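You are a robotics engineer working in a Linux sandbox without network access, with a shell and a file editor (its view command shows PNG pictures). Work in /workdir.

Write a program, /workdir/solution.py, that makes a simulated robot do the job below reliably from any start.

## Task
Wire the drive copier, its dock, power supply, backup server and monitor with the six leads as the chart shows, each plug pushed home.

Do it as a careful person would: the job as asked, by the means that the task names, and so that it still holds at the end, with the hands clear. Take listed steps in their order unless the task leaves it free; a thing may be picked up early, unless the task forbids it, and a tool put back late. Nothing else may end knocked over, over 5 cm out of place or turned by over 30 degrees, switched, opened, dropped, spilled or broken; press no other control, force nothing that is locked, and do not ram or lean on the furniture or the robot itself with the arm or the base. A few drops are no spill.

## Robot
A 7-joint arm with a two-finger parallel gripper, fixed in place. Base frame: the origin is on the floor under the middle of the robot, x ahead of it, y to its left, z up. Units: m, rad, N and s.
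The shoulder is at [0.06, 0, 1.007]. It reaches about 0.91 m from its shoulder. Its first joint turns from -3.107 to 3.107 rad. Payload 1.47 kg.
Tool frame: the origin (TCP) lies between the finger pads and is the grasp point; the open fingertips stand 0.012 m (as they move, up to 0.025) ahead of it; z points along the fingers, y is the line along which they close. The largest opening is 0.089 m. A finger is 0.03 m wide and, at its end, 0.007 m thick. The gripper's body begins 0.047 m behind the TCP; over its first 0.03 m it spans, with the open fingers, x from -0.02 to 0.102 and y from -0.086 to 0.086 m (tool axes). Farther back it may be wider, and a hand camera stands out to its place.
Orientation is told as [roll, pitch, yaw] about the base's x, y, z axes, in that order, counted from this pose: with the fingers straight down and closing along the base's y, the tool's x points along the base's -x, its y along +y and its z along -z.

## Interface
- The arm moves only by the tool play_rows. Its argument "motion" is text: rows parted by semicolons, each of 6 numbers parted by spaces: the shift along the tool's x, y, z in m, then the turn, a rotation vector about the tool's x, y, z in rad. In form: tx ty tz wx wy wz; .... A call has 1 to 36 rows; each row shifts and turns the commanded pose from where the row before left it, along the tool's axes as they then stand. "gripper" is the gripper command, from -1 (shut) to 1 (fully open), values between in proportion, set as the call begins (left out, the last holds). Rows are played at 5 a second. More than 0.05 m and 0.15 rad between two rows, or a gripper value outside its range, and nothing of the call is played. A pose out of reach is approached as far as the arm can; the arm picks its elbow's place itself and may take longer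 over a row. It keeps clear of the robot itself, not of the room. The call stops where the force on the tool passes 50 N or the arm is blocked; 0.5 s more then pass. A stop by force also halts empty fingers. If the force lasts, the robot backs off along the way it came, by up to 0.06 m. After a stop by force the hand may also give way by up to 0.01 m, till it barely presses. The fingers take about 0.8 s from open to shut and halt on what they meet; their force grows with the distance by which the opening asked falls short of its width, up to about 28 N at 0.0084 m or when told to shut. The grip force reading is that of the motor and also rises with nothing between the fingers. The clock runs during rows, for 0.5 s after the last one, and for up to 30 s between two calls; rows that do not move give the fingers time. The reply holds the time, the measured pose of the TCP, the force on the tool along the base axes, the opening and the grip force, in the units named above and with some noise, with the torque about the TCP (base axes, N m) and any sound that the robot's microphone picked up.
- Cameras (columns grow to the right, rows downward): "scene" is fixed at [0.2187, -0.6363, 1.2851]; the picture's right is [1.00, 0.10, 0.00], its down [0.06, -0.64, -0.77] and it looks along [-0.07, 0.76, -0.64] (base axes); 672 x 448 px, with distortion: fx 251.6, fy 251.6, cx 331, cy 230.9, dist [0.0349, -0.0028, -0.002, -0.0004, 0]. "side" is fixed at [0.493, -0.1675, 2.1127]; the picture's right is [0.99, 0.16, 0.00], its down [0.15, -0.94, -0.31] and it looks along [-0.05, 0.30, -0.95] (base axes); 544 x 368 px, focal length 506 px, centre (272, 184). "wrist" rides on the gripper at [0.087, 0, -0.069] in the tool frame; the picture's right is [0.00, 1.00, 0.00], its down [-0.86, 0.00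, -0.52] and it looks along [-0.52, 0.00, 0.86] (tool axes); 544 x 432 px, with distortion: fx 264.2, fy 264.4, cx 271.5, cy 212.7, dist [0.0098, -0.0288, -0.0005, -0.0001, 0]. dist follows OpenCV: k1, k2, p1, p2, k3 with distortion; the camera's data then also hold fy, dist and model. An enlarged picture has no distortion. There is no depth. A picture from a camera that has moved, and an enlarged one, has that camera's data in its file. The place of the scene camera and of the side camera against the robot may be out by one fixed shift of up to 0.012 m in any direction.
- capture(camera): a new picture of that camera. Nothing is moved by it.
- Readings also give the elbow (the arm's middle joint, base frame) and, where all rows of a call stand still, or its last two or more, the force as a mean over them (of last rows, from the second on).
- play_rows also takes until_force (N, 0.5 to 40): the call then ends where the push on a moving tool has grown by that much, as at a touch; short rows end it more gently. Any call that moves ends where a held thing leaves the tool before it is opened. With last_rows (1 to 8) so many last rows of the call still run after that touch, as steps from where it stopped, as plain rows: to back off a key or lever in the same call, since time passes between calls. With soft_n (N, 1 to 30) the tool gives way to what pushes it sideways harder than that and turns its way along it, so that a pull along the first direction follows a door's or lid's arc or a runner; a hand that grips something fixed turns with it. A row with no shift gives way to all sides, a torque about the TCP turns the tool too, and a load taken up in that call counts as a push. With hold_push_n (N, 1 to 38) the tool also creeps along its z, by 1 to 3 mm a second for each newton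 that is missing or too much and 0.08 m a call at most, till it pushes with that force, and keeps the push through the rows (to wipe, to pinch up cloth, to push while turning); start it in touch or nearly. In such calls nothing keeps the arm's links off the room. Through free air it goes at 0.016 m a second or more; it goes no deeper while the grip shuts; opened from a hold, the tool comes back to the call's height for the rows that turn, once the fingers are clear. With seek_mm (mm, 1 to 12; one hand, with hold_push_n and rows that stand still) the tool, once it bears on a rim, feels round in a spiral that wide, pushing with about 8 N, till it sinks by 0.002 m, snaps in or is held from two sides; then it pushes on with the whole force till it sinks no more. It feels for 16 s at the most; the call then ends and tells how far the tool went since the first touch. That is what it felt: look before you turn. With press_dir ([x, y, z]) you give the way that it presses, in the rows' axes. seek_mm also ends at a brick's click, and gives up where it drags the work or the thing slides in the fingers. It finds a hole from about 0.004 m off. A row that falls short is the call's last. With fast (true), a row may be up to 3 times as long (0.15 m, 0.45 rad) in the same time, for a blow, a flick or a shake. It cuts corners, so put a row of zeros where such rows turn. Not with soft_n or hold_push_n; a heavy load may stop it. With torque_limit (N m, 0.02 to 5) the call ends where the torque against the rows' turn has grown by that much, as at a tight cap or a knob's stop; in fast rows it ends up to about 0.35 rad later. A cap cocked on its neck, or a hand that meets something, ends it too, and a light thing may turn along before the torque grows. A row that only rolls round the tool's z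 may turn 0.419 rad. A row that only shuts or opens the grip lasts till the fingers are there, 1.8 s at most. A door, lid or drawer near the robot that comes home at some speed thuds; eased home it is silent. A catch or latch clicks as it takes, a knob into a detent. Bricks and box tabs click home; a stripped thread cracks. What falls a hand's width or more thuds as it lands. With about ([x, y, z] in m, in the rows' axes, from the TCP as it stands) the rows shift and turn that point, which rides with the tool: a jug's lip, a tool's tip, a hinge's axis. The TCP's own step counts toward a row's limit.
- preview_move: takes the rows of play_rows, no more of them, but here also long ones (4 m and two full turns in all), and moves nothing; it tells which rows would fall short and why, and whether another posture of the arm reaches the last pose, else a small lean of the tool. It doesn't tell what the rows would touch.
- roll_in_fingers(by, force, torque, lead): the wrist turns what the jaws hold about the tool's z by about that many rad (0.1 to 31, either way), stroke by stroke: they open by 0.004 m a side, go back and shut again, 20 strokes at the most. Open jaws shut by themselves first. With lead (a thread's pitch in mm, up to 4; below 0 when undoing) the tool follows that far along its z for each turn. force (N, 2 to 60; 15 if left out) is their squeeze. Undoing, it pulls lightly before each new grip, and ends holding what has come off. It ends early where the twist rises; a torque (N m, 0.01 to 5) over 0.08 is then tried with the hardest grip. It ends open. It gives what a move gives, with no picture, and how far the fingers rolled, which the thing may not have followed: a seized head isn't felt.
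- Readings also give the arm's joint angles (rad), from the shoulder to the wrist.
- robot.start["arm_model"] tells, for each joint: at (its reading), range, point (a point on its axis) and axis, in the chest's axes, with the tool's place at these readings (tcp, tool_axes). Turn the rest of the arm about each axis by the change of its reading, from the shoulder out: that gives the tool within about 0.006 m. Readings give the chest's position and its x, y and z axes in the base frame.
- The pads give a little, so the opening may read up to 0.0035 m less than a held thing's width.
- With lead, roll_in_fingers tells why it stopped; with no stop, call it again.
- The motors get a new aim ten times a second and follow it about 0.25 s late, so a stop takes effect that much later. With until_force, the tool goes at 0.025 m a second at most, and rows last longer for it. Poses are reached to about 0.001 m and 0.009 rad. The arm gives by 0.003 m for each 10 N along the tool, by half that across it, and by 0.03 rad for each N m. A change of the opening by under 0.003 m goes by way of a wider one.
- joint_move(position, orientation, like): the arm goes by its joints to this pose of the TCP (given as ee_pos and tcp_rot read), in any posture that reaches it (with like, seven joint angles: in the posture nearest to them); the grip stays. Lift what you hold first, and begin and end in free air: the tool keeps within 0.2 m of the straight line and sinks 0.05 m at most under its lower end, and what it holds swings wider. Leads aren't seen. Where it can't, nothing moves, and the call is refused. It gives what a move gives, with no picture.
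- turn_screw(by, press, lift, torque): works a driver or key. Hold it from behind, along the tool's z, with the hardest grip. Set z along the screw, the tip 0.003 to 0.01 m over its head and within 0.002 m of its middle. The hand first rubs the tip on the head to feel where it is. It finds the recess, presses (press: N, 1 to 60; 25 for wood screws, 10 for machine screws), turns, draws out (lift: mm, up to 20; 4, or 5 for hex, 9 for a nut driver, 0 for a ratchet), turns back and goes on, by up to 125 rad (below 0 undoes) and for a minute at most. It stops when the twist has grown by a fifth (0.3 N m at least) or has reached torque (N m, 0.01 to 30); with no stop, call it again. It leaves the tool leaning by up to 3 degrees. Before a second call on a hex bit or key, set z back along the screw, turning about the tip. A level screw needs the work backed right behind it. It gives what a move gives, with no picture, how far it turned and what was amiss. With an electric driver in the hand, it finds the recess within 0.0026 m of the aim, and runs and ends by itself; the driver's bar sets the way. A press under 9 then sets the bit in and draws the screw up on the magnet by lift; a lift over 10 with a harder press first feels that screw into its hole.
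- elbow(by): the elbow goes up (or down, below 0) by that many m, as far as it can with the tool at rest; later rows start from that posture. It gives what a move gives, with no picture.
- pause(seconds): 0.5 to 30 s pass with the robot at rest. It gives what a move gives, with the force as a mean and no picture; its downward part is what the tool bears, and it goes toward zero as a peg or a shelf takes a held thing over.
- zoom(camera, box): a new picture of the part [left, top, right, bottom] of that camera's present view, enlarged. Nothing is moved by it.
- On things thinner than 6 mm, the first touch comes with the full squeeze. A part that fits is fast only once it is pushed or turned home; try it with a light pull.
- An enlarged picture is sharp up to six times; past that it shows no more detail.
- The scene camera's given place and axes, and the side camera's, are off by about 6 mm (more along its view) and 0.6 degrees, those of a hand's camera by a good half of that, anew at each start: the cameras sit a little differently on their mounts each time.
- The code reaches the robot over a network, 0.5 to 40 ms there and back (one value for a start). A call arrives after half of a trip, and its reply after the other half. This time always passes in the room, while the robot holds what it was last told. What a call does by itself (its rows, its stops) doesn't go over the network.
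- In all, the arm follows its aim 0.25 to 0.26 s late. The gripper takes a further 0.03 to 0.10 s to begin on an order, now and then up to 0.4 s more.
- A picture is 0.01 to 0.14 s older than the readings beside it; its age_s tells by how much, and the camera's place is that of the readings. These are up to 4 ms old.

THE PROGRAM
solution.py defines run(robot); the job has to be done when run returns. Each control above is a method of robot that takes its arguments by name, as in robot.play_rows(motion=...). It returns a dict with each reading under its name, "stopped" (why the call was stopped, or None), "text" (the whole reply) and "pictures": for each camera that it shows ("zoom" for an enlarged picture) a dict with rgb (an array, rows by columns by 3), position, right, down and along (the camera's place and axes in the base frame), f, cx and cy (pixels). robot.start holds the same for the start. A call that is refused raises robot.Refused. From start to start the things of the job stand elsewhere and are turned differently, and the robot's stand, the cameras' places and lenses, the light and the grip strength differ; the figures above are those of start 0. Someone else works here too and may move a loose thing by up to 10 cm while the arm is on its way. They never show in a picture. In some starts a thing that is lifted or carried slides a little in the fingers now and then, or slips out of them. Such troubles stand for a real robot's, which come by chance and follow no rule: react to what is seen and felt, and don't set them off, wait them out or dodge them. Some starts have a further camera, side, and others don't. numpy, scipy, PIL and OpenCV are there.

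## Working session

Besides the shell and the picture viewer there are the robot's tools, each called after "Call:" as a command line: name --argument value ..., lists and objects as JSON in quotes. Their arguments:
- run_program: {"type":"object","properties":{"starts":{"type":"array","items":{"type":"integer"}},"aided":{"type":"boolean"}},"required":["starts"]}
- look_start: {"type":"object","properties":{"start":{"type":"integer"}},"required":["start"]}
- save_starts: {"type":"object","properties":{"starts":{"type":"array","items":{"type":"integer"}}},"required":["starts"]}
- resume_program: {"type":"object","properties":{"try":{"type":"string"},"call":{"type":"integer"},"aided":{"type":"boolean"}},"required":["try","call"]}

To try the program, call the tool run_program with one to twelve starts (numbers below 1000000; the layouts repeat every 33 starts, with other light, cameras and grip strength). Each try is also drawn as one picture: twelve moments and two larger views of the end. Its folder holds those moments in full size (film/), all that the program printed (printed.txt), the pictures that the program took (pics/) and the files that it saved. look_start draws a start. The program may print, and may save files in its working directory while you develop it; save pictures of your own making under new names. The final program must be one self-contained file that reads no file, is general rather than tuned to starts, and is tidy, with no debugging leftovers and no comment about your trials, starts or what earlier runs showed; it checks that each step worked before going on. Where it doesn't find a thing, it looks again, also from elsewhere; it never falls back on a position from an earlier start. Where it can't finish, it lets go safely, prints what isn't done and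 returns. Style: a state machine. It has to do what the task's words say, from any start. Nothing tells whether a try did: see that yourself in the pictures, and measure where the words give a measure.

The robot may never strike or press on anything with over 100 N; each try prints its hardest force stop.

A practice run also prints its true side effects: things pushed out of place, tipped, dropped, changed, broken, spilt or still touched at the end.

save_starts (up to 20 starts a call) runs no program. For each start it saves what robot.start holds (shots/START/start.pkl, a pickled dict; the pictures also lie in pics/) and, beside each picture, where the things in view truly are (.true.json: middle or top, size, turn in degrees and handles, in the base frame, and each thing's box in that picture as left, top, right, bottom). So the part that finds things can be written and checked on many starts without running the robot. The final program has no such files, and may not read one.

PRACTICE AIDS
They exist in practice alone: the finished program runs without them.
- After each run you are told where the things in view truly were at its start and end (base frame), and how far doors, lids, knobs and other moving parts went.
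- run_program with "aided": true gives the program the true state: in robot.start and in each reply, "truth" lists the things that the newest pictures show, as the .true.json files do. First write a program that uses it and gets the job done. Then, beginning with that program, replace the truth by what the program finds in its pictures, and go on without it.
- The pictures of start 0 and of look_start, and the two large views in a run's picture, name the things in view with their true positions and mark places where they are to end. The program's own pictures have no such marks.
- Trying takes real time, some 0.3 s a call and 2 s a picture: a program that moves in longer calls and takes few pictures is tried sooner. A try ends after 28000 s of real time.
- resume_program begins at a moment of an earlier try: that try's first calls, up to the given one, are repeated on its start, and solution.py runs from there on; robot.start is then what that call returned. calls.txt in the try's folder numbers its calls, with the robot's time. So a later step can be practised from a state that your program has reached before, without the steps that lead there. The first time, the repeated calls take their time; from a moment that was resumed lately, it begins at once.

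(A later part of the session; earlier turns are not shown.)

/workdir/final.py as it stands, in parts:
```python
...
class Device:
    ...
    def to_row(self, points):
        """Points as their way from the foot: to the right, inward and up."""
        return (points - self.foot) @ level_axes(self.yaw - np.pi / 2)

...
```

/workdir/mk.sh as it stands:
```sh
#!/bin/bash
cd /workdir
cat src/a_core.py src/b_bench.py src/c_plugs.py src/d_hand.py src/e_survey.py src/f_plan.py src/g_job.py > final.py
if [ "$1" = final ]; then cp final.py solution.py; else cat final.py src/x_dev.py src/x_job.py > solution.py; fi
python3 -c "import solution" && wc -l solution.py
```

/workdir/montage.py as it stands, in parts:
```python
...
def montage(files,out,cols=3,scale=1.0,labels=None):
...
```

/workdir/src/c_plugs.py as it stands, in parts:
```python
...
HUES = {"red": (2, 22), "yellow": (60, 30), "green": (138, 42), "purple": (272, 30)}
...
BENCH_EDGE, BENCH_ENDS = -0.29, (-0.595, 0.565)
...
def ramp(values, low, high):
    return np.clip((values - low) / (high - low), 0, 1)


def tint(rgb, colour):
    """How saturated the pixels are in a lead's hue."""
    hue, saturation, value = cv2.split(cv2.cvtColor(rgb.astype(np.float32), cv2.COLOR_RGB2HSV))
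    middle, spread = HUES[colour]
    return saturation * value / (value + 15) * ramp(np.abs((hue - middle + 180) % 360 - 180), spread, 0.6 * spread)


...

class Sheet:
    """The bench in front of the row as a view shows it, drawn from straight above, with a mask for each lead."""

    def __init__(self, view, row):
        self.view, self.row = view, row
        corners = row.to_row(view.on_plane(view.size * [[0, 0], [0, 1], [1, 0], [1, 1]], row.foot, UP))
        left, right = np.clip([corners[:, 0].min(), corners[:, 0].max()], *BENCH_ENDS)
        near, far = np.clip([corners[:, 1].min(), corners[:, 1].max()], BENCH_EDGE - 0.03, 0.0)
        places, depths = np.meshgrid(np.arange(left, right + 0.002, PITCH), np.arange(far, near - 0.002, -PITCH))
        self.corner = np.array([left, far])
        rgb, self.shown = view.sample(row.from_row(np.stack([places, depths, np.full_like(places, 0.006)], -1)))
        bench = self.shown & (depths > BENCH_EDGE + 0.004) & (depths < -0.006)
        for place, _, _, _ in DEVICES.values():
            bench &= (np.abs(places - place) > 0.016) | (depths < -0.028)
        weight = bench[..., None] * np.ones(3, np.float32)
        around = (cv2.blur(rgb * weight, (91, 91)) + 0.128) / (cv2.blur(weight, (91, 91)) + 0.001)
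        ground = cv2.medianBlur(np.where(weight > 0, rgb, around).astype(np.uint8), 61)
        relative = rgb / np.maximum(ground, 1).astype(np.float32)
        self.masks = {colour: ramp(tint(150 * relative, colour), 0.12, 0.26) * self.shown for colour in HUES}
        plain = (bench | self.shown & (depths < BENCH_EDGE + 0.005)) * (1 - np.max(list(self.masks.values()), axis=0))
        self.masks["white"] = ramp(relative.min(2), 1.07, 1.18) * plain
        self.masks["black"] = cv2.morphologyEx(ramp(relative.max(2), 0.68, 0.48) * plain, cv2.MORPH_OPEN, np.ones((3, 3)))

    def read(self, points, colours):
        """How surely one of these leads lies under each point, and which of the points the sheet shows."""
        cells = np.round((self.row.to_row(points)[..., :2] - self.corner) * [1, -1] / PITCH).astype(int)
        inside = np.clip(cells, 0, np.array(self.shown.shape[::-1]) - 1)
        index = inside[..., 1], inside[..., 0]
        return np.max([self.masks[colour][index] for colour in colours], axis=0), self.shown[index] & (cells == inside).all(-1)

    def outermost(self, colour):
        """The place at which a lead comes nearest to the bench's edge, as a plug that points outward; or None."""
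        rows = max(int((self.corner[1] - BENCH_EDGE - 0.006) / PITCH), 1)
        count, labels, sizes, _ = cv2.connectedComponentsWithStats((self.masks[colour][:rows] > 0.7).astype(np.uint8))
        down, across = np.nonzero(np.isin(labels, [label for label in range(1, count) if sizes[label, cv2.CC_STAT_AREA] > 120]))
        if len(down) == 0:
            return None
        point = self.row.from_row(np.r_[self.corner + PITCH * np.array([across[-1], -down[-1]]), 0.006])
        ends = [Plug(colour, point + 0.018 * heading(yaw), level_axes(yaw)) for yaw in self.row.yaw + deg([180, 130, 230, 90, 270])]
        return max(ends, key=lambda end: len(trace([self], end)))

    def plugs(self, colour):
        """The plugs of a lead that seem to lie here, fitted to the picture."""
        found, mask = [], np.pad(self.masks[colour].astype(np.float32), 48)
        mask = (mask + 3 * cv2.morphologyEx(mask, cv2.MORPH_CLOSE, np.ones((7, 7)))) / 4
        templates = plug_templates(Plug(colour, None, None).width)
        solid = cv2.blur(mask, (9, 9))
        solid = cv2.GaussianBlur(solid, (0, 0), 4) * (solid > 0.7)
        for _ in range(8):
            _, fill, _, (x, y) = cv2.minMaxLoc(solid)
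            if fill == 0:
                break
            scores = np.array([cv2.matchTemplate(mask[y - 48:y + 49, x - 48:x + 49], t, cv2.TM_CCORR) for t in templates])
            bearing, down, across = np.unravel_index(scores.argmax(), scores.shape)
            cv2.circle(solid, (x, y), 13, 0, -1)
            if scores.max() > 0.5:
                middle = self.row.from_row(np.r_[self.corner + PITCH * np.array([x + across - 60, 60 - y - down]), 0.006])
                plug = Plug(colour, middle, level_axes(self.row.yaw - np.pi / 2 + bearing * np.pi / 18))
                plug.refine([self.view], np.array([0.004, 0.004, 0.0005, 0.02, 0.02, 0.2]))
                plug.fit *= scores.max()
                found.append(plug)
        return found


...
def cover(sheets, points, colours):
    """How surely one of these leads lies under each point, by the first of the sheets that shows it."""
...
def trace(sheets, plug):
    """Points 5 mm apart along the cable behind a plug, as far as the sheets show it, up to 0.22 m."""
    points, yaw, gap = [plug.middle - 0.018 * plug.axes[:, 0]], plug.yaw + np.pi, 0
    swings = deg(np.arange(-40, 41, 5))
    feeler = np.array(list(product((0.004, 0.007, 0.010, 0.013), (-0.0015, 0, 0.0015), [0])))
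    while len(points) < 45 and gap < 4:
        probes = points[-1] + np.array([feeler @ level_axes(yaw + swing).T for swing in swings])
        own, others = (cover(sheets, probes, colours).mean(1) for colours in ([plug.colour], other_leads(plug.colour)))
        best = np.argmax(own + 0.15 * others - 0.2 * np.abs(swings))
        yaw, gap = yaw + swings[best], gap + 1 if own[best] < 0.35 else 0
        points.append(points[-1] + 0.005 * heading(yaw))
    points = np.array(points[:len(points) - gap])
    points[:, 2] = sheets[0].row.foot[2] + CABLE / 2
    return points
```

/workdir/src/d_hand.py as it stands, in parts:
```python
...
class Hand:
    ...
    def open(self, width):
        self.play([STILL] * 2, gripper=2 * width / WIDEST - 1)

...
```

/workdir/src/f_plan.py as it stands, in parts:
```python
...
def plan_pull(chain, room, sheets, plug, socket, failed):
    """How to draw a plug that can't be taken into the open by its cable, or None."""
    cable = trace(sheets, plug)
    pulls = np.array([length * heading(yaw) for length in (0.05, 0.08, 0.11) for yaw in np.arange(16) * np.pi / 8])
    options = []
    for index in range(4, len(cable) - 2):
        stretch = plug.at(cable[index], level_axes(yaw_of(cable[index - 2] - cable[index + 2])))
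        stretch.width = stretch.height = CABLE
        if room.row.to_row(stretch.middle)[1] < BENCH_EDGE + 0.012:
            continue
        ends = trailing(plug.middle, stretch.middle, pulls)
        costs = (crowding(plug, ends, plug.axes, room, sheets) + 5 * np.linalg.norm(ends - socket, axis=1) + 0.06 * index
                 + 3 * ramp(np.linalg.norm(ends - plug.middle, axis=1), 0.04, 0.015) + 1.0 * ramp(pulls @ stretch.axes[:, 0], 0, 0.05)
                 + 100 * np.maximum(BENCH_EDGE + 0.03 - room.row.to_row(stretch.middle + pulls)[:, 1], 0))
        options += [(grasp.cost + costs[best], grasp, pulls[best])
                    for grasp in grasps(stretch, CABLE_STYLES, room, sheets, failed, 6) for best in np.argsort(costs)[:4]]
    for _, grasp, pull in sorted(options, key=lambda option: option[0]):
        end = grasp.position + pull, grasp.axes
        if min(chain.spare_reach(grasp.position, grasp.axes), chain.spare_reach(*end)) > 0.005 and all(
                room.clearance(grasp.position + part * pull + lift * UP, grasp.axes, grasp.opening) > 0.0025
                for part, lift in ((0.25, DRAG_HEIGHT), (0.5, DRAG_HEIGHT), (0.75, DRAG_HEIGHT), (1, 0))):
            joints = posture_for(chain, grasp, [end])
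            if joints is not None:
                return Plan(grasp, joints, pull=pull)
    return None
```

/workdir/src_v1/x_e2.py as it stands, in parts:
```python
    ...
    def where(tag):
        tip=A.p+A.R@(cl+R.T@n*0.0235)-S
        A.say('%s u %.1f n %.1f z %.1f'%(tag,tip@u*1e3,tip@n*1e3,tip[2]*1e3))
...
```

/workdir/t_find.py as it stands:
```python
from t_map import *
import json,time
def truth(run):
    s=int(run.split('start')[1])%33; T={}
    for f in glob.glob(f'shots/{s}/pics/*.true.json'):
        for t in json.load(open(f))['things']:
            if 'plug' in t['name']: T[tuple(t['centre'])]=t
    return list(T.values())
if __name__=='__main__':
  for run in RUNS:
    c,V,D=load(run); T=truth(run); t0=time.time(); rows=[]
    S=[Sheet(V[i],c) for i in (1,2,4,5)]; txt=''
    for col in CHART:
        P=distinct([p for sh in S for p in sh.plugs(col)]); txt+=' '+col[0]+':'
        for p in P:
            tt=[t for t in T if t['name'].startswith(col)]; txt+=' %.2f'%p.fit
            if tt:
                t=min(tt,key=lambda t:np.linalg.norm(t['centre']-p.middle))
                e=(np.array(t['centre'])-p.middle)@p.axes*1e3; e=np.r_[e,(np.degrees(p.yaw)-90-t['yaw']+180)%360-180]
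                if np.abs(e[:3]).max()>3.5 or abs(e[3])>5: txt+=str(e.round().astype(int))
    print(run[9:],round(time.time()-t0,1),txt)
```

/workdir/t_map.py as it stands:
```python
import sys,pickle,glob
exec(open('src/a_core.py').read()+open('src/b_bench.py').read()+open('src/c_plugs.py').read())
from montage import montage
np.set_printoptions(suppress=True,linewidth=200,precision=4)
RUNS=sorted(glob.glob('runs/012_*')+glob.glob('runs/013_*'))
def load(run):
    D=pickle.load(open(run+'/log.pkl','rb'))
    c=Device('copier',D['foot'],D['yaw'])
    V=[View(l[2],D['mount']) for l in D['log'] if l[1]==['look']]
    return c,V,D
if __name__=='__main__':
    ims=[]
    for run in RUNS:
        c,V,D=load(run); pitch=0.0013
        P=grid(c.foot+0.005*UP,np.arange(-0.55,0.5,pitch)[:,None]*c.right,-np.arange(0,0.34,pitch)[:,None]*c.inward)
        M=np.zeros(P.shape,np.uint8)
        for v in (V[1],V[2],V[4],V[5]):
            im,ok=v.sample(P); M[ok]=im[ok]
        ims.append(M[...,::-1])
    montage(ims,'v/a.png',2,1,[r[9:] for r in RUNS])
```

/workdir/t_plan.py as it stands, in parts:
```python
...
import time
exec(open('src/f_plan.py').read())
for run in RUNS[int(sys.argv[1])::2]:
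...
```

```bash
cd /workdir && python3 - <<'E'
s=open('src/c_plugs.py').read()
old=s[s.index('        self.masks["white"] = ramp'):s.index("    def read(self")]
new='''        for colour, mask in (("white", ramp(relative.min(2), 1.07, 1.18)), ("black", ramp(relative.max(2), 0.68, 0.48))):
            broad = cv2.dilate(cv2.morphologyEx(mask * self.shown, cv2.MORPH_OPEN, np.ones((25, 25))), np.ones((5, 5)))
            self.masks[colour] = mask * plain * (1 - broad)
        self.masks["black"] = cv2.morphologyEx(self.masks["black"], cv2.MORPH_OPEN, np.ones((3, 3)))

'''
s=s.replace(old,new).replace("for _ in range(8):\n            _, fill","for _ in range(12):\n            _, fill")
open('src/c_plugs.py','w').write(s)
E
export OMP_NUM_THREADS=1 OPENBLAS_NUM_THREADS=1; timeout 550 python3 t_find.py 2>&1 | tail -15 | cut -c1-250
python3 - <<'E'
from t_map import *
ims=[]
for run in ('runs/012_start1','runs/013_start39','runs/012_start33'):
    run=[r for r in RUNS if r.endswith(run[8:])][0]
    c,V,D=load(run)
    for i in (1,2,4,5):
        S=Sheet(V[i],c); m=np.dstack([S.masks['black'],S.masks['white'],S.masks['red']]); ims.append((255*m).astype(np.uint8))
montage(ims,'v/a.png',4,1,[str(i) for i in range(len(ims))])
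E
```

```text
start1 3.0  r: 0.97 0.97 g: 0.94 0.93 w: 0.84 0.84 b: 0.74 0.70 y: 0.91 0.89 p: 0.96 0.93
start3 3.0  r: 0.94 0.92 g: 0.91 0.91 w: 0.83 0.81 b: 0.81 0.79 y: 0.96 0.92 p: 0.93 0.86
start33 4.3  r: 0.99 0.99 g: 0.91 0.90 w: 0.83 0.75 b: 0.88 0.88 y: 0.94 0.89 p: 0.95 0.93
start35 3.4  r: 0.93 0.88 g: 0.90 0.89 w: 0.83 0.80 b: 0.88 0.80 y: 1.00 0.99 p: 0.94 0.94
start38 4.2  r: 0.97 0.92 g: 0.93 0.93 w: 0.85 0.85 b: 0.89 0.86 y: 0.97 0.97 p: 0.93 0.90
start39 4.6  r: 0.96 0.95 g: 0.88 0.87 w: 0.81 0.80 b: y: 0.89 0.86 p: 0.95 0.94
start40 4.0  r: 1.00 1.00 g: 0.94 0.94 w: 0.83 0.83 b: 0.86 0.83 y: 1.00 0.97 p: 0.96 0.96
start41 3.6  r: 0.95 0.94 g: 0.91 0.91 w: 0.84 0.79 b: 0.90 0.83 y: 0.99 0.97 p: 0.97 0.97
start42 4.4  r: 0.94 0.72 g: 0.94 0.93 w: 0.86 0.84 b: 0.85 0.74 0.43[ 28  48   0 -73] y: 0.93 0.93 p: 0.96 0.94
start43 4.0  r: 0.92 0.91 g: 0.98 0.93 w: 0.81 0.80 b: 0.90 0.90 y: 0.97 0.96 p: 0.95 0.94
start44 4.0  r: 0.94 0.93 g: 0.94 0.94 w: 0.87 0.83 b: 0.89 0.89 0.41[ 94 121   0 -92] y: 0.98 0.94 p: 0.96 0.93
start45 3.8  r: 0.94 0.94 g: 0.89 0.89 w: 0.80 0.79 b: 0.90 0.90 y: 0.94 0.93 p: 0.96 0.92
```

View /workdir/v/a.png

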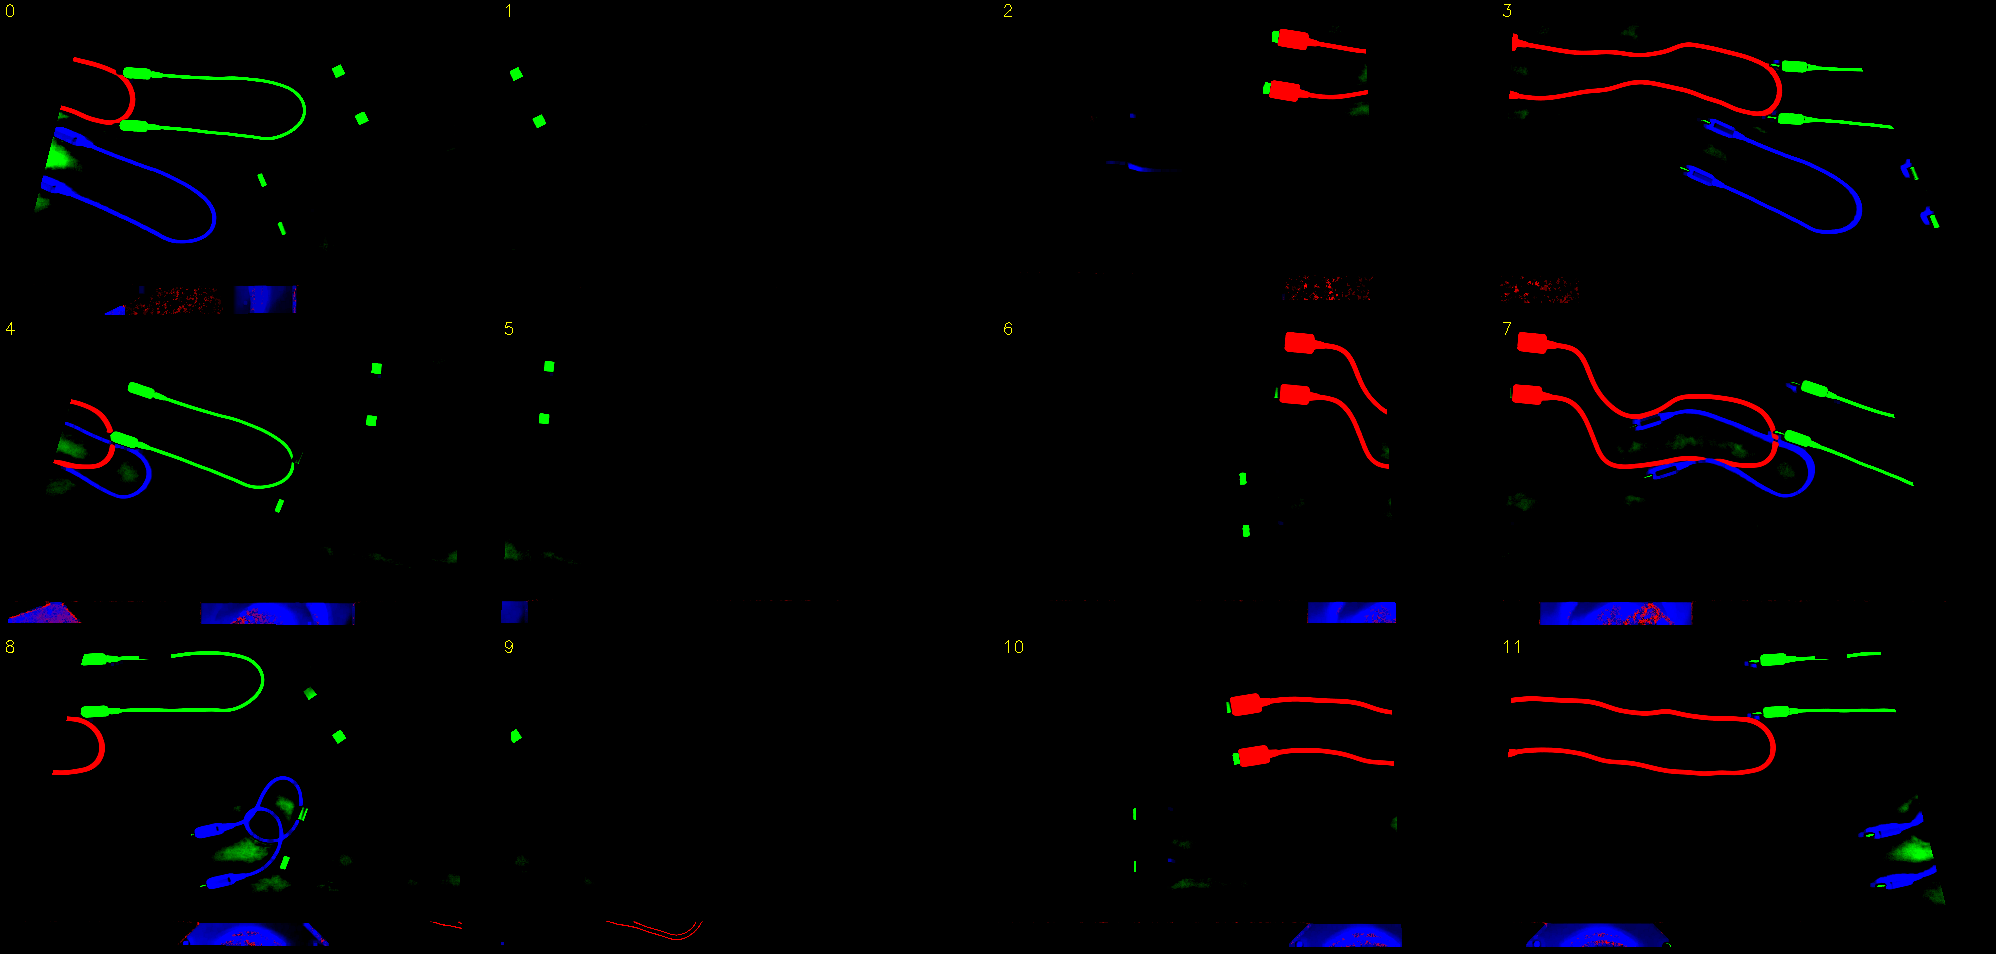

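```bash
cd /workdir && python3 - <<'E'
s=open('src/c_plugs.py').read()
old=s[s.index('        weight = bench[..., None]'):s.index("    def read(self")]
new='''        ground = cv2.medianBlur(np.where(bench[..., None], rgb, local_mean(rgb, bench, 91)).astype(np.uint8), 61)
        bare = bench & (np.abs(rgb / np.maximum(ground, 1) - 1.02).max(2) < 0.14)
        relative = rgb / local_mean(rgb, bare, 41, ground)
        self.masks = {colour: ramp(tint(150 * relative, colour), 0.12, 0.26) * self.shown for colour in HUES}
        plain = (bench | self.shown & (depths < BENCH_EDGE + 0.005)) * (1 - np.max(list(self.masks.values()), axis=0))
        self.masks["white"] = ramp(relative.min(2), 1.07, 1.18) * plain
        self.masks["black"] = cv2.morphologyEx(ramp(relative.max(2), 0.68, 0.48) * plain, cv2.MORPH_OPEN, np.ones((3, 3)))
        self.on_bench = depths > BENCH_EDGE + 0.002

'''
s=s.replace(old,new)
s=s.replace('''class Sheet:
''','''def local_mean(rgb, counted, size, otherwise=128):
    """The mean colour of the counted pixels around each pixel."""
    weight = counted[..., None] * np.ones(3, np.float32)
    return (cv2.blur(rgb * weight, (size, size)) + 0.001 * (otherwise + 0.5)) / (cv2.blur(weight, (size, size)) + 0.001)


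class Sheet:
''')
s=s.replace("solid = cv2.GaussianBlur(solid, (0, 0), 4) * (solid > 0.7)","solid = cv2.GaussianBlur(solid, (0, 0), 4) * (solid > 0.7) * np.pad(self.on_bench, 48)")
old=s[s.index("        rows = max(int((self.corner[1]"):s.index("        down, across = np.nonzero(np.isin")]
s=s.replace(old,"        count, labels, sizes, _ = cv2.connectedComponentsWithStats((self.masks[colour] * self.on_bench > 0.7).astype(np.uint8))\n")
s=s.replace("self.on_bench = depths > BENCH_EDGE + 0.002","self.on_bench = depths > BENCH_EDGE + 0.004")
s=s.replace("while len(points) < 45 and gap < 4:","while len(points) < 45 and gap < 8:")
open('src/c_plugs.py','w').write(s)
s=open('src/f_plan.py').read()
s=s.replace("""        if room.row.to_row(stretch.middle)[1] < BENCH_EDGE + 0.012:
            continue""","""        if room.row.to_row(stretch.middle)[1] < BENCH_EDGE + 0.012 or cover(sheets, cable[index - 1:index + 2], [plug.colour]).min() < 0.3:
            continue""")
open('src/f_plan.py','w').write(s)
E
export OMP_NUM_THREADS=1 OPENBLAS_NUM_THREADS=1; timeout 550 python3 t_find.py 2>&1 | tail -15 | cut -c1-250
cat > t_mask.py <<'E'
from t_map import *
ims=[]
for run in ('start1','start39','start33'):
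    run=[r for r in RUNS if r.endswith(run)][0]
    c,V,D=load(run)
    for i in (1,5):
        S=Sheet(V[i],c); m=np.dstack([S.masks['black'],S.masks['white'],S.masks['red']]); ims.append((255*m).astype(np.uint8))
montage(ims,'v/a.png',3,0.9,[str(i) for i in range(len(ims))])
E
python3 t_mask.py
```

```text
start1 3.4  r: 0.97 0.97 g: 0.94 0.94 w: 0.85 0.84 b: 0.73 0.72 y: 0.90 0.89 p: 0.96 0.93
start3 3.2  r: 0.94 0.92 g: 0.92 0.92 w: 0.84 0.81 b: 0.81 0.79 y: 0.96 0.92 p: 0.91 0.88
start33 3.1  r: 0.99 0.99 g: 0.91 0.90 w: 0.84 0.75 b: 0.88 0.88 y: 0.92 0.88 p: 0.95 0.94
start35 3.0  r: 0.93 0.89 g: 0.90 0.89 w: 0.83 0.81 b: 0.87 0.79 y: 1.00 0.99 p: 0.95 0.94
start38 3.0  r: 0.97 0.92 g: 0.93 0.93 w: 0.85 0.85 b: 0.88 0.85 y: 0.98 0.97 p: 0.94 0.91
start39 3.0  r: 0.96 0.95 g: 0.88 0.87 w: 0.81 0.81 b: 0.73 0.61 y: 0.89 0.86 p: 0.95 0.95
start40 3.1  r: 1.00 1.00 g: 0.94 0.94 w: 0.83 0.83 b: 0.85 0.83 y: 1.00 0.99 p: 0.97 0.96
start41 2.9  r: 0.95 0.94 g: 0.91 0.91 w: 0.84 0.80 b: 0.89 0.82 y: 0.99 0.97 p: 0.97 0.97
start42 3.7  r: 0.94 0.72 g: 0.94 0.93 w: 0.86 0.84 b: 0.86 0.74 0.44[ 28  48   0 -73] y: 0.93 0.92 p: 0.96 0.94
start43 2.9  r: 0.92 0.91 g: 0.98 0.93 w: 0.81 0.81 b: 0.90 0.88 y: 0.97 0.96 p: 0.95 0.95
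start44 3.0  r: 0.94 0.93 g: 0.94 0.94 w: 0.87 0.83 b: 0.89 0.89 y: 0.98 0.94 p: 0.96 0.94
start45 2.6  r: 0.94 0.94 g: 0.89 0.89 w: 0.81 0.79 b: 0.90 0.90 y: 0.94 0.94 p: 0.96 0.94
```

View /workdir/v/a.png

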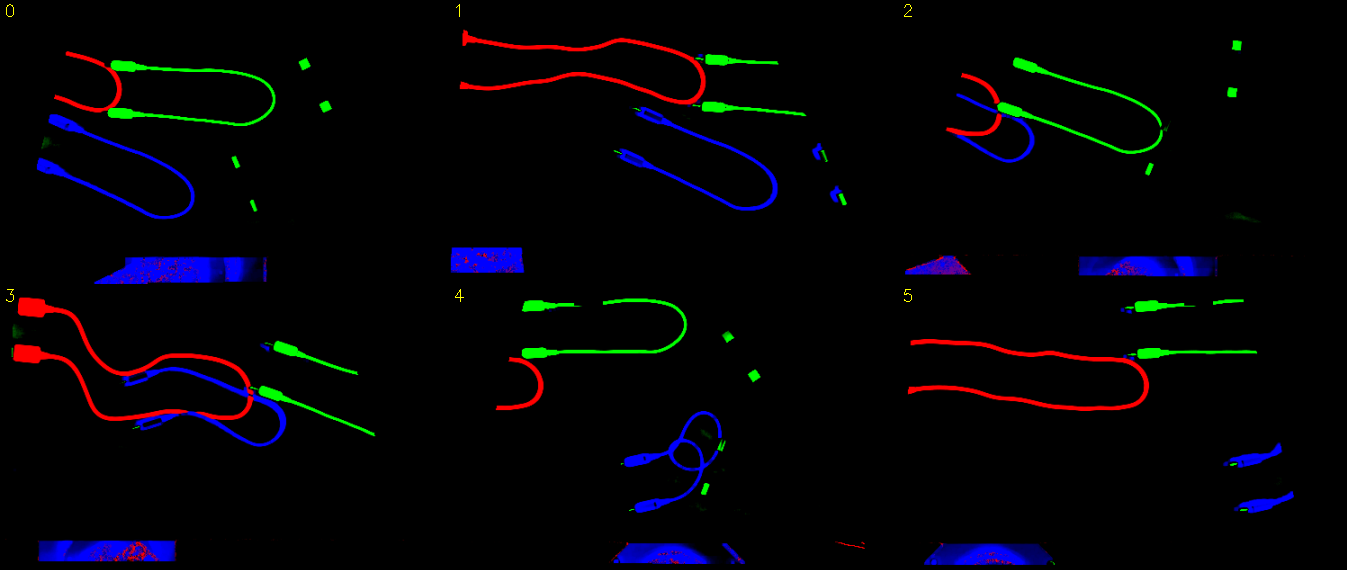

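```bash
cd /workdir && ./mk.sh && python3 -m pyflakes final.py 2>/dev/null | head
```

```text
1516 solution.py
```

Call:
run_program --starts '[99,100,101,102,103,104,105,106]' --aided true

```text
start 99: the program ran to its end; ended at 1018 s after 617 calls; force stops 0; side effects: none; picture: runs/019_start99/film.png
truly, at the start (base frame, m): red lead middle [0.399, 0.411, 0.742]; red plug middle [0.275, 0.507, 0.745], turned 54.0 degrees; red plug middle [0.306, 0.549, 0.745], turned 54.0 degrees; green lead middle [0.256, 0.407, 0.742]; green plug middle [0.125, 0.501, 0.745], turned 45.0 degrees; green plug middle [0.162, 0.538, 0.745], turned 45.0 degrees; white lead middle [0.596, 0.291, 0.743]; white plug middle [0.505, 0.338, 0.746], turned 48.0 degrees; white plug middle [0.54, 0.377, 0.746], turned 48.0 degrees; black lead middle [0.549, 0.138, 0.745]; black plug middle [0.473, 0.131, 0.746], turned 58.0 degrees; black plug middle [0.501, 0.175, 0.746], turned 58.0 degrees; yellow lead middle [0.776, 0.113, 0.743]; yellow plug middle [0.676, 0.146, 0.746], turned 79.0 degrees; yellow plug middle [0.686, 0.197, 0.746], turned 79.0 degrees; purple lead middle [0.618, -0.024, 0.743]
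truly, at the end (base frame, m): red lead middle [0.389, 0.451, 0.768]; red plug middle [0.289, 0.649, 0.774], turned -44.0 degrees; red plug middle [0.557, 0.381, 0.774], turned -46.0 degrees; green lead middle [0.411, 0.413, 0.771]; green plug middle [0.325, 0.613, 0.774], turned -43.0 degrees; green plug middle [0.593, 0.345, 0.774], turned -45.0 degrees; white lead middle [0.353, 0.46, 0.759]; white plug middle [0.359, 0.577, 0.774], turned -41.0 degrees; white plug middle [0.421, 0.514, 0.774], turned -42.0 degrees; black lead middle [0.484, 0.387, 0.761]; black plug middle [0.461, 0.477, 0.774], turned -42.0 degrees; black plug middle [0.522, 0.416, 0.774], turned -44.0 degrees; yellow lead middle [0.603, 0.187, 0.757]; yellow plug middle [0.63, 0.311, 0.775], turned -45.0 degrees; yellow plug middle [0.743, 0.198, 0.774], turned -45.0 degrees; purple lead middle [0.67, 0.109, 0.756]
12 F 0bpp+.. 3yL..... 9rL. 11bBx 12bBx 13bC. 15gpp+. V

start 100: the program ran to its end; ended at 1402 s after 887 calls; force stops 0; side effects: none; picture: runs/019_start100/film.png
truly, at the start (base frame, m): red lead middle [0.438, -0.129, 0.742]; red plug middle [0.42, 0.033, 0.745], turned -9.0 degrees; red plug middle [0.472, 0.025, 0.745], turned -9.0 degrees; green lead middle [0.36, 0.045, 0.742]; green plug middle [0.338, 0.206, 0.745], turned -2.0 degrees; green plug middle [0.39, 0.204, 0.745], turned -2.0 degrees; white lead middle [0.414, -0.361, 0.743]; white plug middle [0.395, -0.261, 0.746], turned -4.0 degrees; white plug middle [0.447, -0.264, 0.746], turned -4.0 degrees; black lead middle [0.32, -0.274, 0.743]; black plug middle [0.337, -0.173, 0.746], turned -24.0 degrees; black plug middle [0.384, -0.194, 0.746], turned -24.0 degrees; yellow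 lead middle [0.477, -0.597, 0.744]; yellow plug middle [0.41, -0.502, 0.746], turned 26.0 degrees; yellow plug middle [0.457, -0.479, 0.746], turned 26.0 degrees; purple lead middle [0.374, -0.533, 0.743]
truly, at the end (base frame, m): red lead middle [0.426, -0.063, 0.765]; red plug middle [0.513, 0.155, 0.774], turned -89.0 degrees; red plug middle [0.513, -0.224, 0.773], turned -92.0 degrees; green lead middle [0.438, -0.088, 0.772]; green plug middle [0.513, 0.105, 0.774], turned -89.0 degrees; green plug middle [0.513, -0.274, 0.774], turned -92.0 degrees; white lead middle [0.418, 0.005, 0.756]; white plug middle [0.514, 0.055, 0.773], turned -90.0 degrees; white plug middle [0.514, -0.033, 0.774], turned -90.0 degrees; black lead middle [0.417, -0.127, 0.758]; black plug middle [0.514, -0.087, 0.774], turned -90.0 degrees; black plug middle [0.514, -0.175, 0.773], turned -91.0 degrees; yellow lead middle [0.407, -0.413, 0.756]; yellow plug middle [0.515, -0.325, 0.774], turned -90.0 degrees; yellow plug middle [0.516, -0.485, 0.774], turned -90.0 degrees; purple lead middle [0.454, -0.533, 0.757]
Not done: the purple lead is not in the monitor's SCREEN socket.
11 F... 3ppppBx 4pS? 5pSC 6pL. 8rppp+.... 13yC 14yL. 16ypp+ 17pS? 18pS? 19pS? 20pSC 21pL 22pSx 23pS? 24pSC V

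start 101: the program ran to its end; ended at 1922 s after 1142 calls; force stops 0; side effects: none; picture: runs/019_start101/film.png
truly, at the start (base frame, m): red lead middle [0.413, 0.266, 0.742]; red plug middle [0.278, 0.321, 0.745], turned 81.0 degrees; red plug middle [0.286, 0.373, 0.745], turned 81.0 degrees; green lead middle [0.243, 0.212, 0.742]; green plug middle [0.14, 0.337, 0.745], turned 30.0 degrees; green plug middle [0.185, 0.363, 0.745], turned 30.0 degrees; white lead middle [0.691, 0.067, 0.763]; white plug middle [0.623, 0.055, 0.746], turned 80.0 degrees; white plug middle [0.633, 0.106, 0.746], turned 80.0 degrees; black lead middle [0.488, 0.027, 0.743]; black plug middle [0.407, 0.09, 0.746], turned 38.0 degrees; black plug middle [0.448, 0.122, 0.746], turned 38.0 degrees; yellow lead middle [0.788, -0.097, 0.743]; yellow plug middle [0.686, -0.035, 0.746], turned 46.0 degrees; yellow plug middle [0.722, 0.002, 0.746], turned 46.0 degrees; purple lead middle [0.727, -0.234, 0.743]
truly, at the end (base frame, m): red lead middle [0.392, 0.276, 0.759]; red plug middle [0.324, 0.473, 0.774], turned -45.0 degrees; red plug middle [0.593, 0.204, 0.774], turned -45.0 degrees; green lead middle [0.424, 0.26, 0.767]; green plug middle [0.36, 0.434, 0.774], turned -35.0 degrees; green plug middle [0.627, 0.169, 0.774], turned -49.0 degrees; white lead middle [0.355, 0.312, 0.764]; white plug middle [0.32, 0.276, 0.748], turned 27.0 degrees; white plug middle [0.395, 0.402, 0.775], turned -110.0 degrees; black lead middle [0.459, 0.202, 0.754]; black plug middle [0.496, 0.301, 0.774], turned -44.0 degrees; black plug middle [0.557, 0.239, 0.772], turned -45.0 degrees; yellow lead middle [0.657, -0.007, 0.756]; yellow plug middle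 [0.665, 0.135, 0.774], turned -45.0 degrees; yellow plug middle [0.778, 0.021, 0.774], turned -45.0 degrees; purple lead middle [0.691, -0.045, 0.755]
Not done: the white lead is not in the supply's DOCK socket.
11 F.. 2pL. 4ppp+ 5wpppBx.... 10yC 11yL 12ypppBx. 14yL 15ypppBx 16ypp+ 17wL 18wpppBx 19wx 20wx 21wx 22wx 23wC 24wC. 26wx 27wL 28wL 29wS? 30wS 30wSx 31wx 32w? V

start 102: the program ran to its end; ended at 1275 s after 841 calls; force stops 0; side effects: none; picture: runs/019_start102/film.png
truly, at the start (base frame, m): red lead middle [0.409, 0.285, 0.742]; red plug middle [0.325, 0.419, 0.745], turned 29.0 degrees; red plug middle [0.369, 0.444, 0.745], turned 22.0 degrees; green lead middle [0.436, 0.206, 0.745]; green plug middle [0.289, 0.284, 0.745], turned 56.0 degrees; green plug middle [0.315, 0.299, 0.745], turned 48.0 degrees; white lead middle [0.679, 0.092, 0.743]; white plug middle [0.577, 0.103, 0.746], turned 69.0 degrees; white plug middle [0.596, 0.152, 0.746], turned 69.0 degrees; black lead middle [0.564, 0.222, 0.743]; black plug middle [0.469, 0.26, 0.746], turned 53.0 degrees; black plug middle [0.498, 0.301, 0.746], turned 55.0 degrees; yellow lead middle [0.803, -0.073, 0.743]; yellow plug middle [0.734, 0.025, 0.746], turned 22.0 degrees; yellow plug middle [0.783, 0.044, 0.746], turned 22.0 degrees; purple lead middle [0.738, -0.108, 0.743]
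truly, at the end (base frame, m): red lead middle [0.428, 0.302, 0.76]; red plug middle [0.36, 0.506, 0.774], turned -41.0 degrees; red plug middle [0.626, 0.24, 0.774], turned -49.0 degrees; green lead middle [0.493, 0.281, 0.768]; green plug middle [0.395, 0.473, 0.774], turned -45.0 degrees; green plug middle [0.663, 0.203, 0.774], turned -44.0 degrees; white lead middle [0.402, 0.354, 0.759]; white plug middle [0.43, 0.438, 0.774], turned -45.0 degrees; white plug middle [0.493, 0.375, 0.774], turned -45.0 degrees; black lead middle [0.507, 0.23, 0.758]; black plug middle [0.531, 0.337, 0.774], turned -45.0 degrees; black plug middle [0.593, 0.275, 0.774], turned -45.0 degrees; yellow lead middle [0.7, 0.024, 0.758]; yellow plug middle [0.7, 0.17, 0.774], turned -45.0 degrees; yellow plug middle [0.812, 0.057, 0.774], turned -48.0 degrees; purple lead middle [0.728, -0.02, 0.755]
12 F..... 5wpp+ 6pBx 7rL.. 10pBx 11px 12gC. 14gBx.. 17pBx 18ppp+ V 20yC. 22yBx V. V

start 103: the program ran to its end; ended at 1379 s after 899 calls; force stops 1, the hardest at 50 N; side effects: none; picture: runs/019_start103/film.png
truly, at the start (base frame, m): red lead middle [0.428, 0.431, 0.742]; red plug middle [0.295, 0.524, 0.745], turned 46.0 degrees; red plug middle [0.332, 0.561, 0.745], turned 46.0 degrees; green lead middle [0.378, 0.324, 0.742]; green plug middle [0.235, 0.4, 0.745], turned 53.0 degrees; green plug middle [0.266, 0.441, 0.745], turned 53.0 degrees; white lead middle [0.584, 0.213, 0.743]; white plug middle [0.511, 0.285, 0.746], turned 31.0 degrees; white plug middle [0.555, 0.312, 0.746], turned 31.0 degrees; black lead middle [0.52, 0.132, 0.743]; black plug middle [0.44, 0.166, 0.746], turned 67.0 degrees; black plug middle [0.461, 0.214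, 0.746], turned 67.0 degrees; yellow lead middle [0.616, 0.063, 0.743]; yellow plug middle [0.518, 0.13, 0.747], turned 43.0 degrees; yellow plug middle [0.556, 0.166, 0.746], turned 43.0 degrees; purple lead middle [0.746, -0.01, 0.743]
truly, at the end (base frame, m): red lead middle [0.385, 0.475, 0.748]; red plug middle [0.324, 0.613, 0.775], turned -43.0 degrees; red plug middle [0.323, 0.583, 0.745], turned 57.0 degrees; green lead middle [0.45, 0.369, 0.77]; green plug middle [0.36, 0.579, 0.773], turned -45.0 degrees; green plug middle [0.628, 0.31, 0.775], turned -46.0 degrees; white lead middle [0.359, 0.48, 0.767]; white plug middle [0.395, 0.543, 0.774], turned -43.0 degrees; white plug middle [0.457, 0.481, 0.774], turned -46.0 degrees; black lead middle [0.451, 0.364, 0.757]; black plug middle [0.495, 0.442, 0.774], turned -44.0 degrees; black plug middle [0.558, 0.381, 0.774], turned -45.0 degrees; yellow lead middle [0.645, 0.14, 0.758]; yellow plug middle [0.665, 0.275, 0.774], turned -43.0 degrees; yellow plug middle [0.778, 0.163, 0.774], turned -45.0 degrees; purple lead middle [0.704, 0.073, 0.755]
Not done: the red lead is not in the copier's SOURCE socket.
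11 F... 3pL..... 9gBx 10gx 11gx 12rx. 14r? 15r? 16r? 17r? 18r? 19r? 20r? 21r? 22r? 23gx 24r? 25gC 26gx 27r? 28gx 29gC.. V

start 104: the program ran to its end; ended at 1239 s after 744 calls; force stops 0; side effects: none; picture: runs/019_start104/film.png
truly, at the start (base frame, m): red lead middle [0.438, 0.399, 0.742]; red plug middle [0.296, 0.477, 0.745], turned 52.0 degrees; red plug middle [0.328, 0.518, 0.745], turned 52.0 degrees; green lead middle [0.279, 0.411, 0.742]; green plug middle [0.188, 0.542, 0.745], turned 29.0 degrees; green plug middle [0.233, 0.567, 0.745], turned 29.0 degrees; white lead middle [0.626, 0.185, 0.743]; white plug middle [0.558, 0.243, 0.746], turned 36.0 degrees; white plug middle [0.601, 0.273, 0.746], turned 36.0 degrees; black lead middle [0.523, 0.154, 0.743]; black plug middle [0.428, 0.194, 0.746], turned 53.0 degrees; black plug middle [0.46, 0.236, 0.746], turned 53.0 degrees; yellow lead middle [0.805, -0.021, 0.744]; yellow plug middle [0.738, 0.078, 0.747], turned 21.0 degrees; yellow plug middle [0.787, 0.097, 0.746], turned 20.0 degrees; purple lead middle [0.725, 0.019, 0.743]
truly, at the end (base frame, m): red lead middle [0.351, 0.407, 0.747]; red plug middle [0.324, 0.613, 0.773], turned -41.0 degrees; red plug middle [0.389, 0.47, 0.748], turned -145.0 degrees; green lead middle [0.405, 0.358, 0.753]; green plug middle [0.36, 0.578, 0.773], turned -42.0 degrees; green plug middle [0.628, 0.31, 0.774], turned -45.0 degrees; white lead middle [0.387, 0.45, 0.769]; white plug middle [0.395, 0.543, 0.774], turned 136.0 degrees; white plug middle [0.456, 0.48, 0.773], turned -45.0 degrees; black lead middle [0.457, 0.344, 0.759]; black plug middle [0.495, 0.443, 0.773], turned -45.0 degrees; black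 plug middle [0.558, 0.381, 0.774], turned -45.0 degrees; yellow lead middle [0.656, 0.135, 0.759]; yellow plug middle [0.665, 0.276, 0.774], turned -45.0 degrees; yellow plug middle [0.778, 0.163, 0.774], turned -45.0 degrees; purple lead middle [0.697, 0.09, 0.757]
Not done: the red lead is not in the copier's SOURCE socket.
11 F......... 9yppp+. 11rC 12rBx 13rBx 14rx 15rx 16rx 17rx 18rx 19rx 20rx 21rx 22rx V

start 105: the program ran to its end; ended at 1916 s after 1176 calls; force stops 0; side effects: none; picture: runs/019_start105/film.png
truly, at the start (base frame, m): red lead middle [0.301, 0.358, 0.742]; red plug middle [0.226, 0.471, 0.745], turned 40.0 degrees; red plug middle [0.266, 0.504, 0.745], turned 40.0 degrees; green lead middle [0.226, 0.294, 0.742]; green plug middle [0.109, 0.398, 0.745], turned 48.0 degrees; green plug middle [0.143, 0.437, 0.745], turned 48.0 degrees; white lead middle [0.45, 0.173, 0.743]; white plug middle [0.383, 0.251, 0.746], turned 26.0 degrees; white plug middle [0.43, 0.274, 0.746], turned 26.0 degrees; black lead middle [0.342, 0.272, 0.744]; black plug middle [0.269, 0.32, 0.746], turned 63.0 degrees; black plug middle [0.293, 0.366, 0.746], turned 63.0 degrees; yellow lead middle [0.675, 0.004, 0.743]; yellow plug middle [0.581, 0.077, 0.746], turned 39.0 degrees; yellow plug middle [0.622, 0.11, 0.746], turned 39.0 degrees; purple lead middle [0.528, -0.029, 0.743]
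truly, at the end (base frame, m): red lead middle [0.246, 0.409, 0.751]; red plug middle [0.183, 0.613, 0.774], turned -42.0 degrees; red plug middle [0.451, 0.346, 0.773], turned -46.0 degrees; green lead middle [0.265, 0.352, 0.753]; green plug middle [0.219, 0.576, 0.774], turned -38.0 degrees; green plug middle [0.487, 0.31, 0.774], turned -46.0 degrees; white lead middle [0.287, 0.368, 0.752]; white plug middle [0.219, 0.419, 0.748], turned 11.0 degrees; white plug middle [0.316, 0.481, 0.774], turned -43.0 degrees; black lead middle [0.312, 0.355, 0.759]; black plug middle [0.354, 0.443, 0.774], turned 107.0 degrees; black plug middle [0.416, 0.381, 0.774], turned -46.0 degrees; yellow lead middle [0.514, 0.135, 0.759]; yellow plug middle [0.524, 0.276, 0.774], turned -45.0 degrees; yellow plug middle [0.637, 0.163, 0.775], turned -45.0 degrees; purple lead middle [0.551, 0.086, 0.757]
Not done: the white lead is not in the dock's POWER socket.
11 F.. 2rC 3rL. 5wC 6wx 7wx 8wL 9wx 10wx 11wC 12wx 13wx.. 16yppp+... 20wC 21wx 22bx. 24bL 25bL V 27gC. 29bx 30bx 31bC 32bpppBx 33bpppBx. 35wx V

start 106: the program ran to its end; ended at 1126 s after 698 calls; force stops 0; side effects: none; picture: runs/019_start106/film.png
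truly, at the start (base frame, m): red lead middle [0.422, 0.341, 0.742]; red plug middle [0.278, 0.415, 0.745], turned 54.0 degrees; red plug middle [0.309, 0.457, 0.745], turned 54.0 degrees; green lead middle [0.196, 0.268, 0.731]; green plug middle [0.13, 0.414, 0.745], turned 15.0 degrees; green plug middle [0.18, 0.427, 0.745], turned 15.0 degrees; white lead middle [0.565, 0.248, 0.743]; white plug middle [0.474, 0.292, 0.746], turned 52.0 degrees; white plug middle [0.506, 0.333, 0.746], turned 52.0 degrees; black lead middle [0.453, 0.061, 0.743]; black plug middle [0.385, 0.138, 0.746], turned 27.0 degrees; black plug middle [0.431, 0.161, 0.746], turned 27.0 degrees; yellow lead middle [0.784, -0.001, 0.743]; yellow plug middle [0.672, 0.029, 0.746], turned 67.0 degrees; yellow plug middle [0.692, 0.077, 0.746], turned 67.0 degrees; purple lead middle [0.704, -0.072, 0.743]
truly, at the end (base frame, m): red lead middle [0.391, 0.384, 0.76]; red plug middle [0.289, 0.579, 0.774], turned -44.0 degrees; red plug middle [0.558, 0.31, 0.774], turned -45.0 degrees; green lead middle [0.371, 0.321, 0.754]; green plug middle [0.324, 0.543, 0.774], turned -45.0 degrees; green plug middle [0.593, 0.275, 0.774], turned -45.0 degrees; white lead middle [0.316, 0.418, 0.758]; white plug middle [0.36, 0.508, 0.774], turned -45.0 degrees; white plug middle [0.422, 0.446, 0.774], turned -45.0 degrees; black lead middle [0.419, 0.312, 0.757]; black plug middle [0.46, 0.407, 0.774], turned -44.0 degrees; black plug middle [0.522, 0.345, 0.773], turned -46.0 degrees; yellow lead middle [0.608, 0.108, 0.756]; yellow plug middle [0.63, 0.24, 0.774], turned -43.0 degrees; yellow plug middle [0.743, 0.128, 0.774], turned -45.0 degrees; purple lead middle [0.677, 0.032, 0.761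]
12 F... 3ppp+ 4yL.. 7wC. 9rL. 11wL. 13wL... V 18px. V
```

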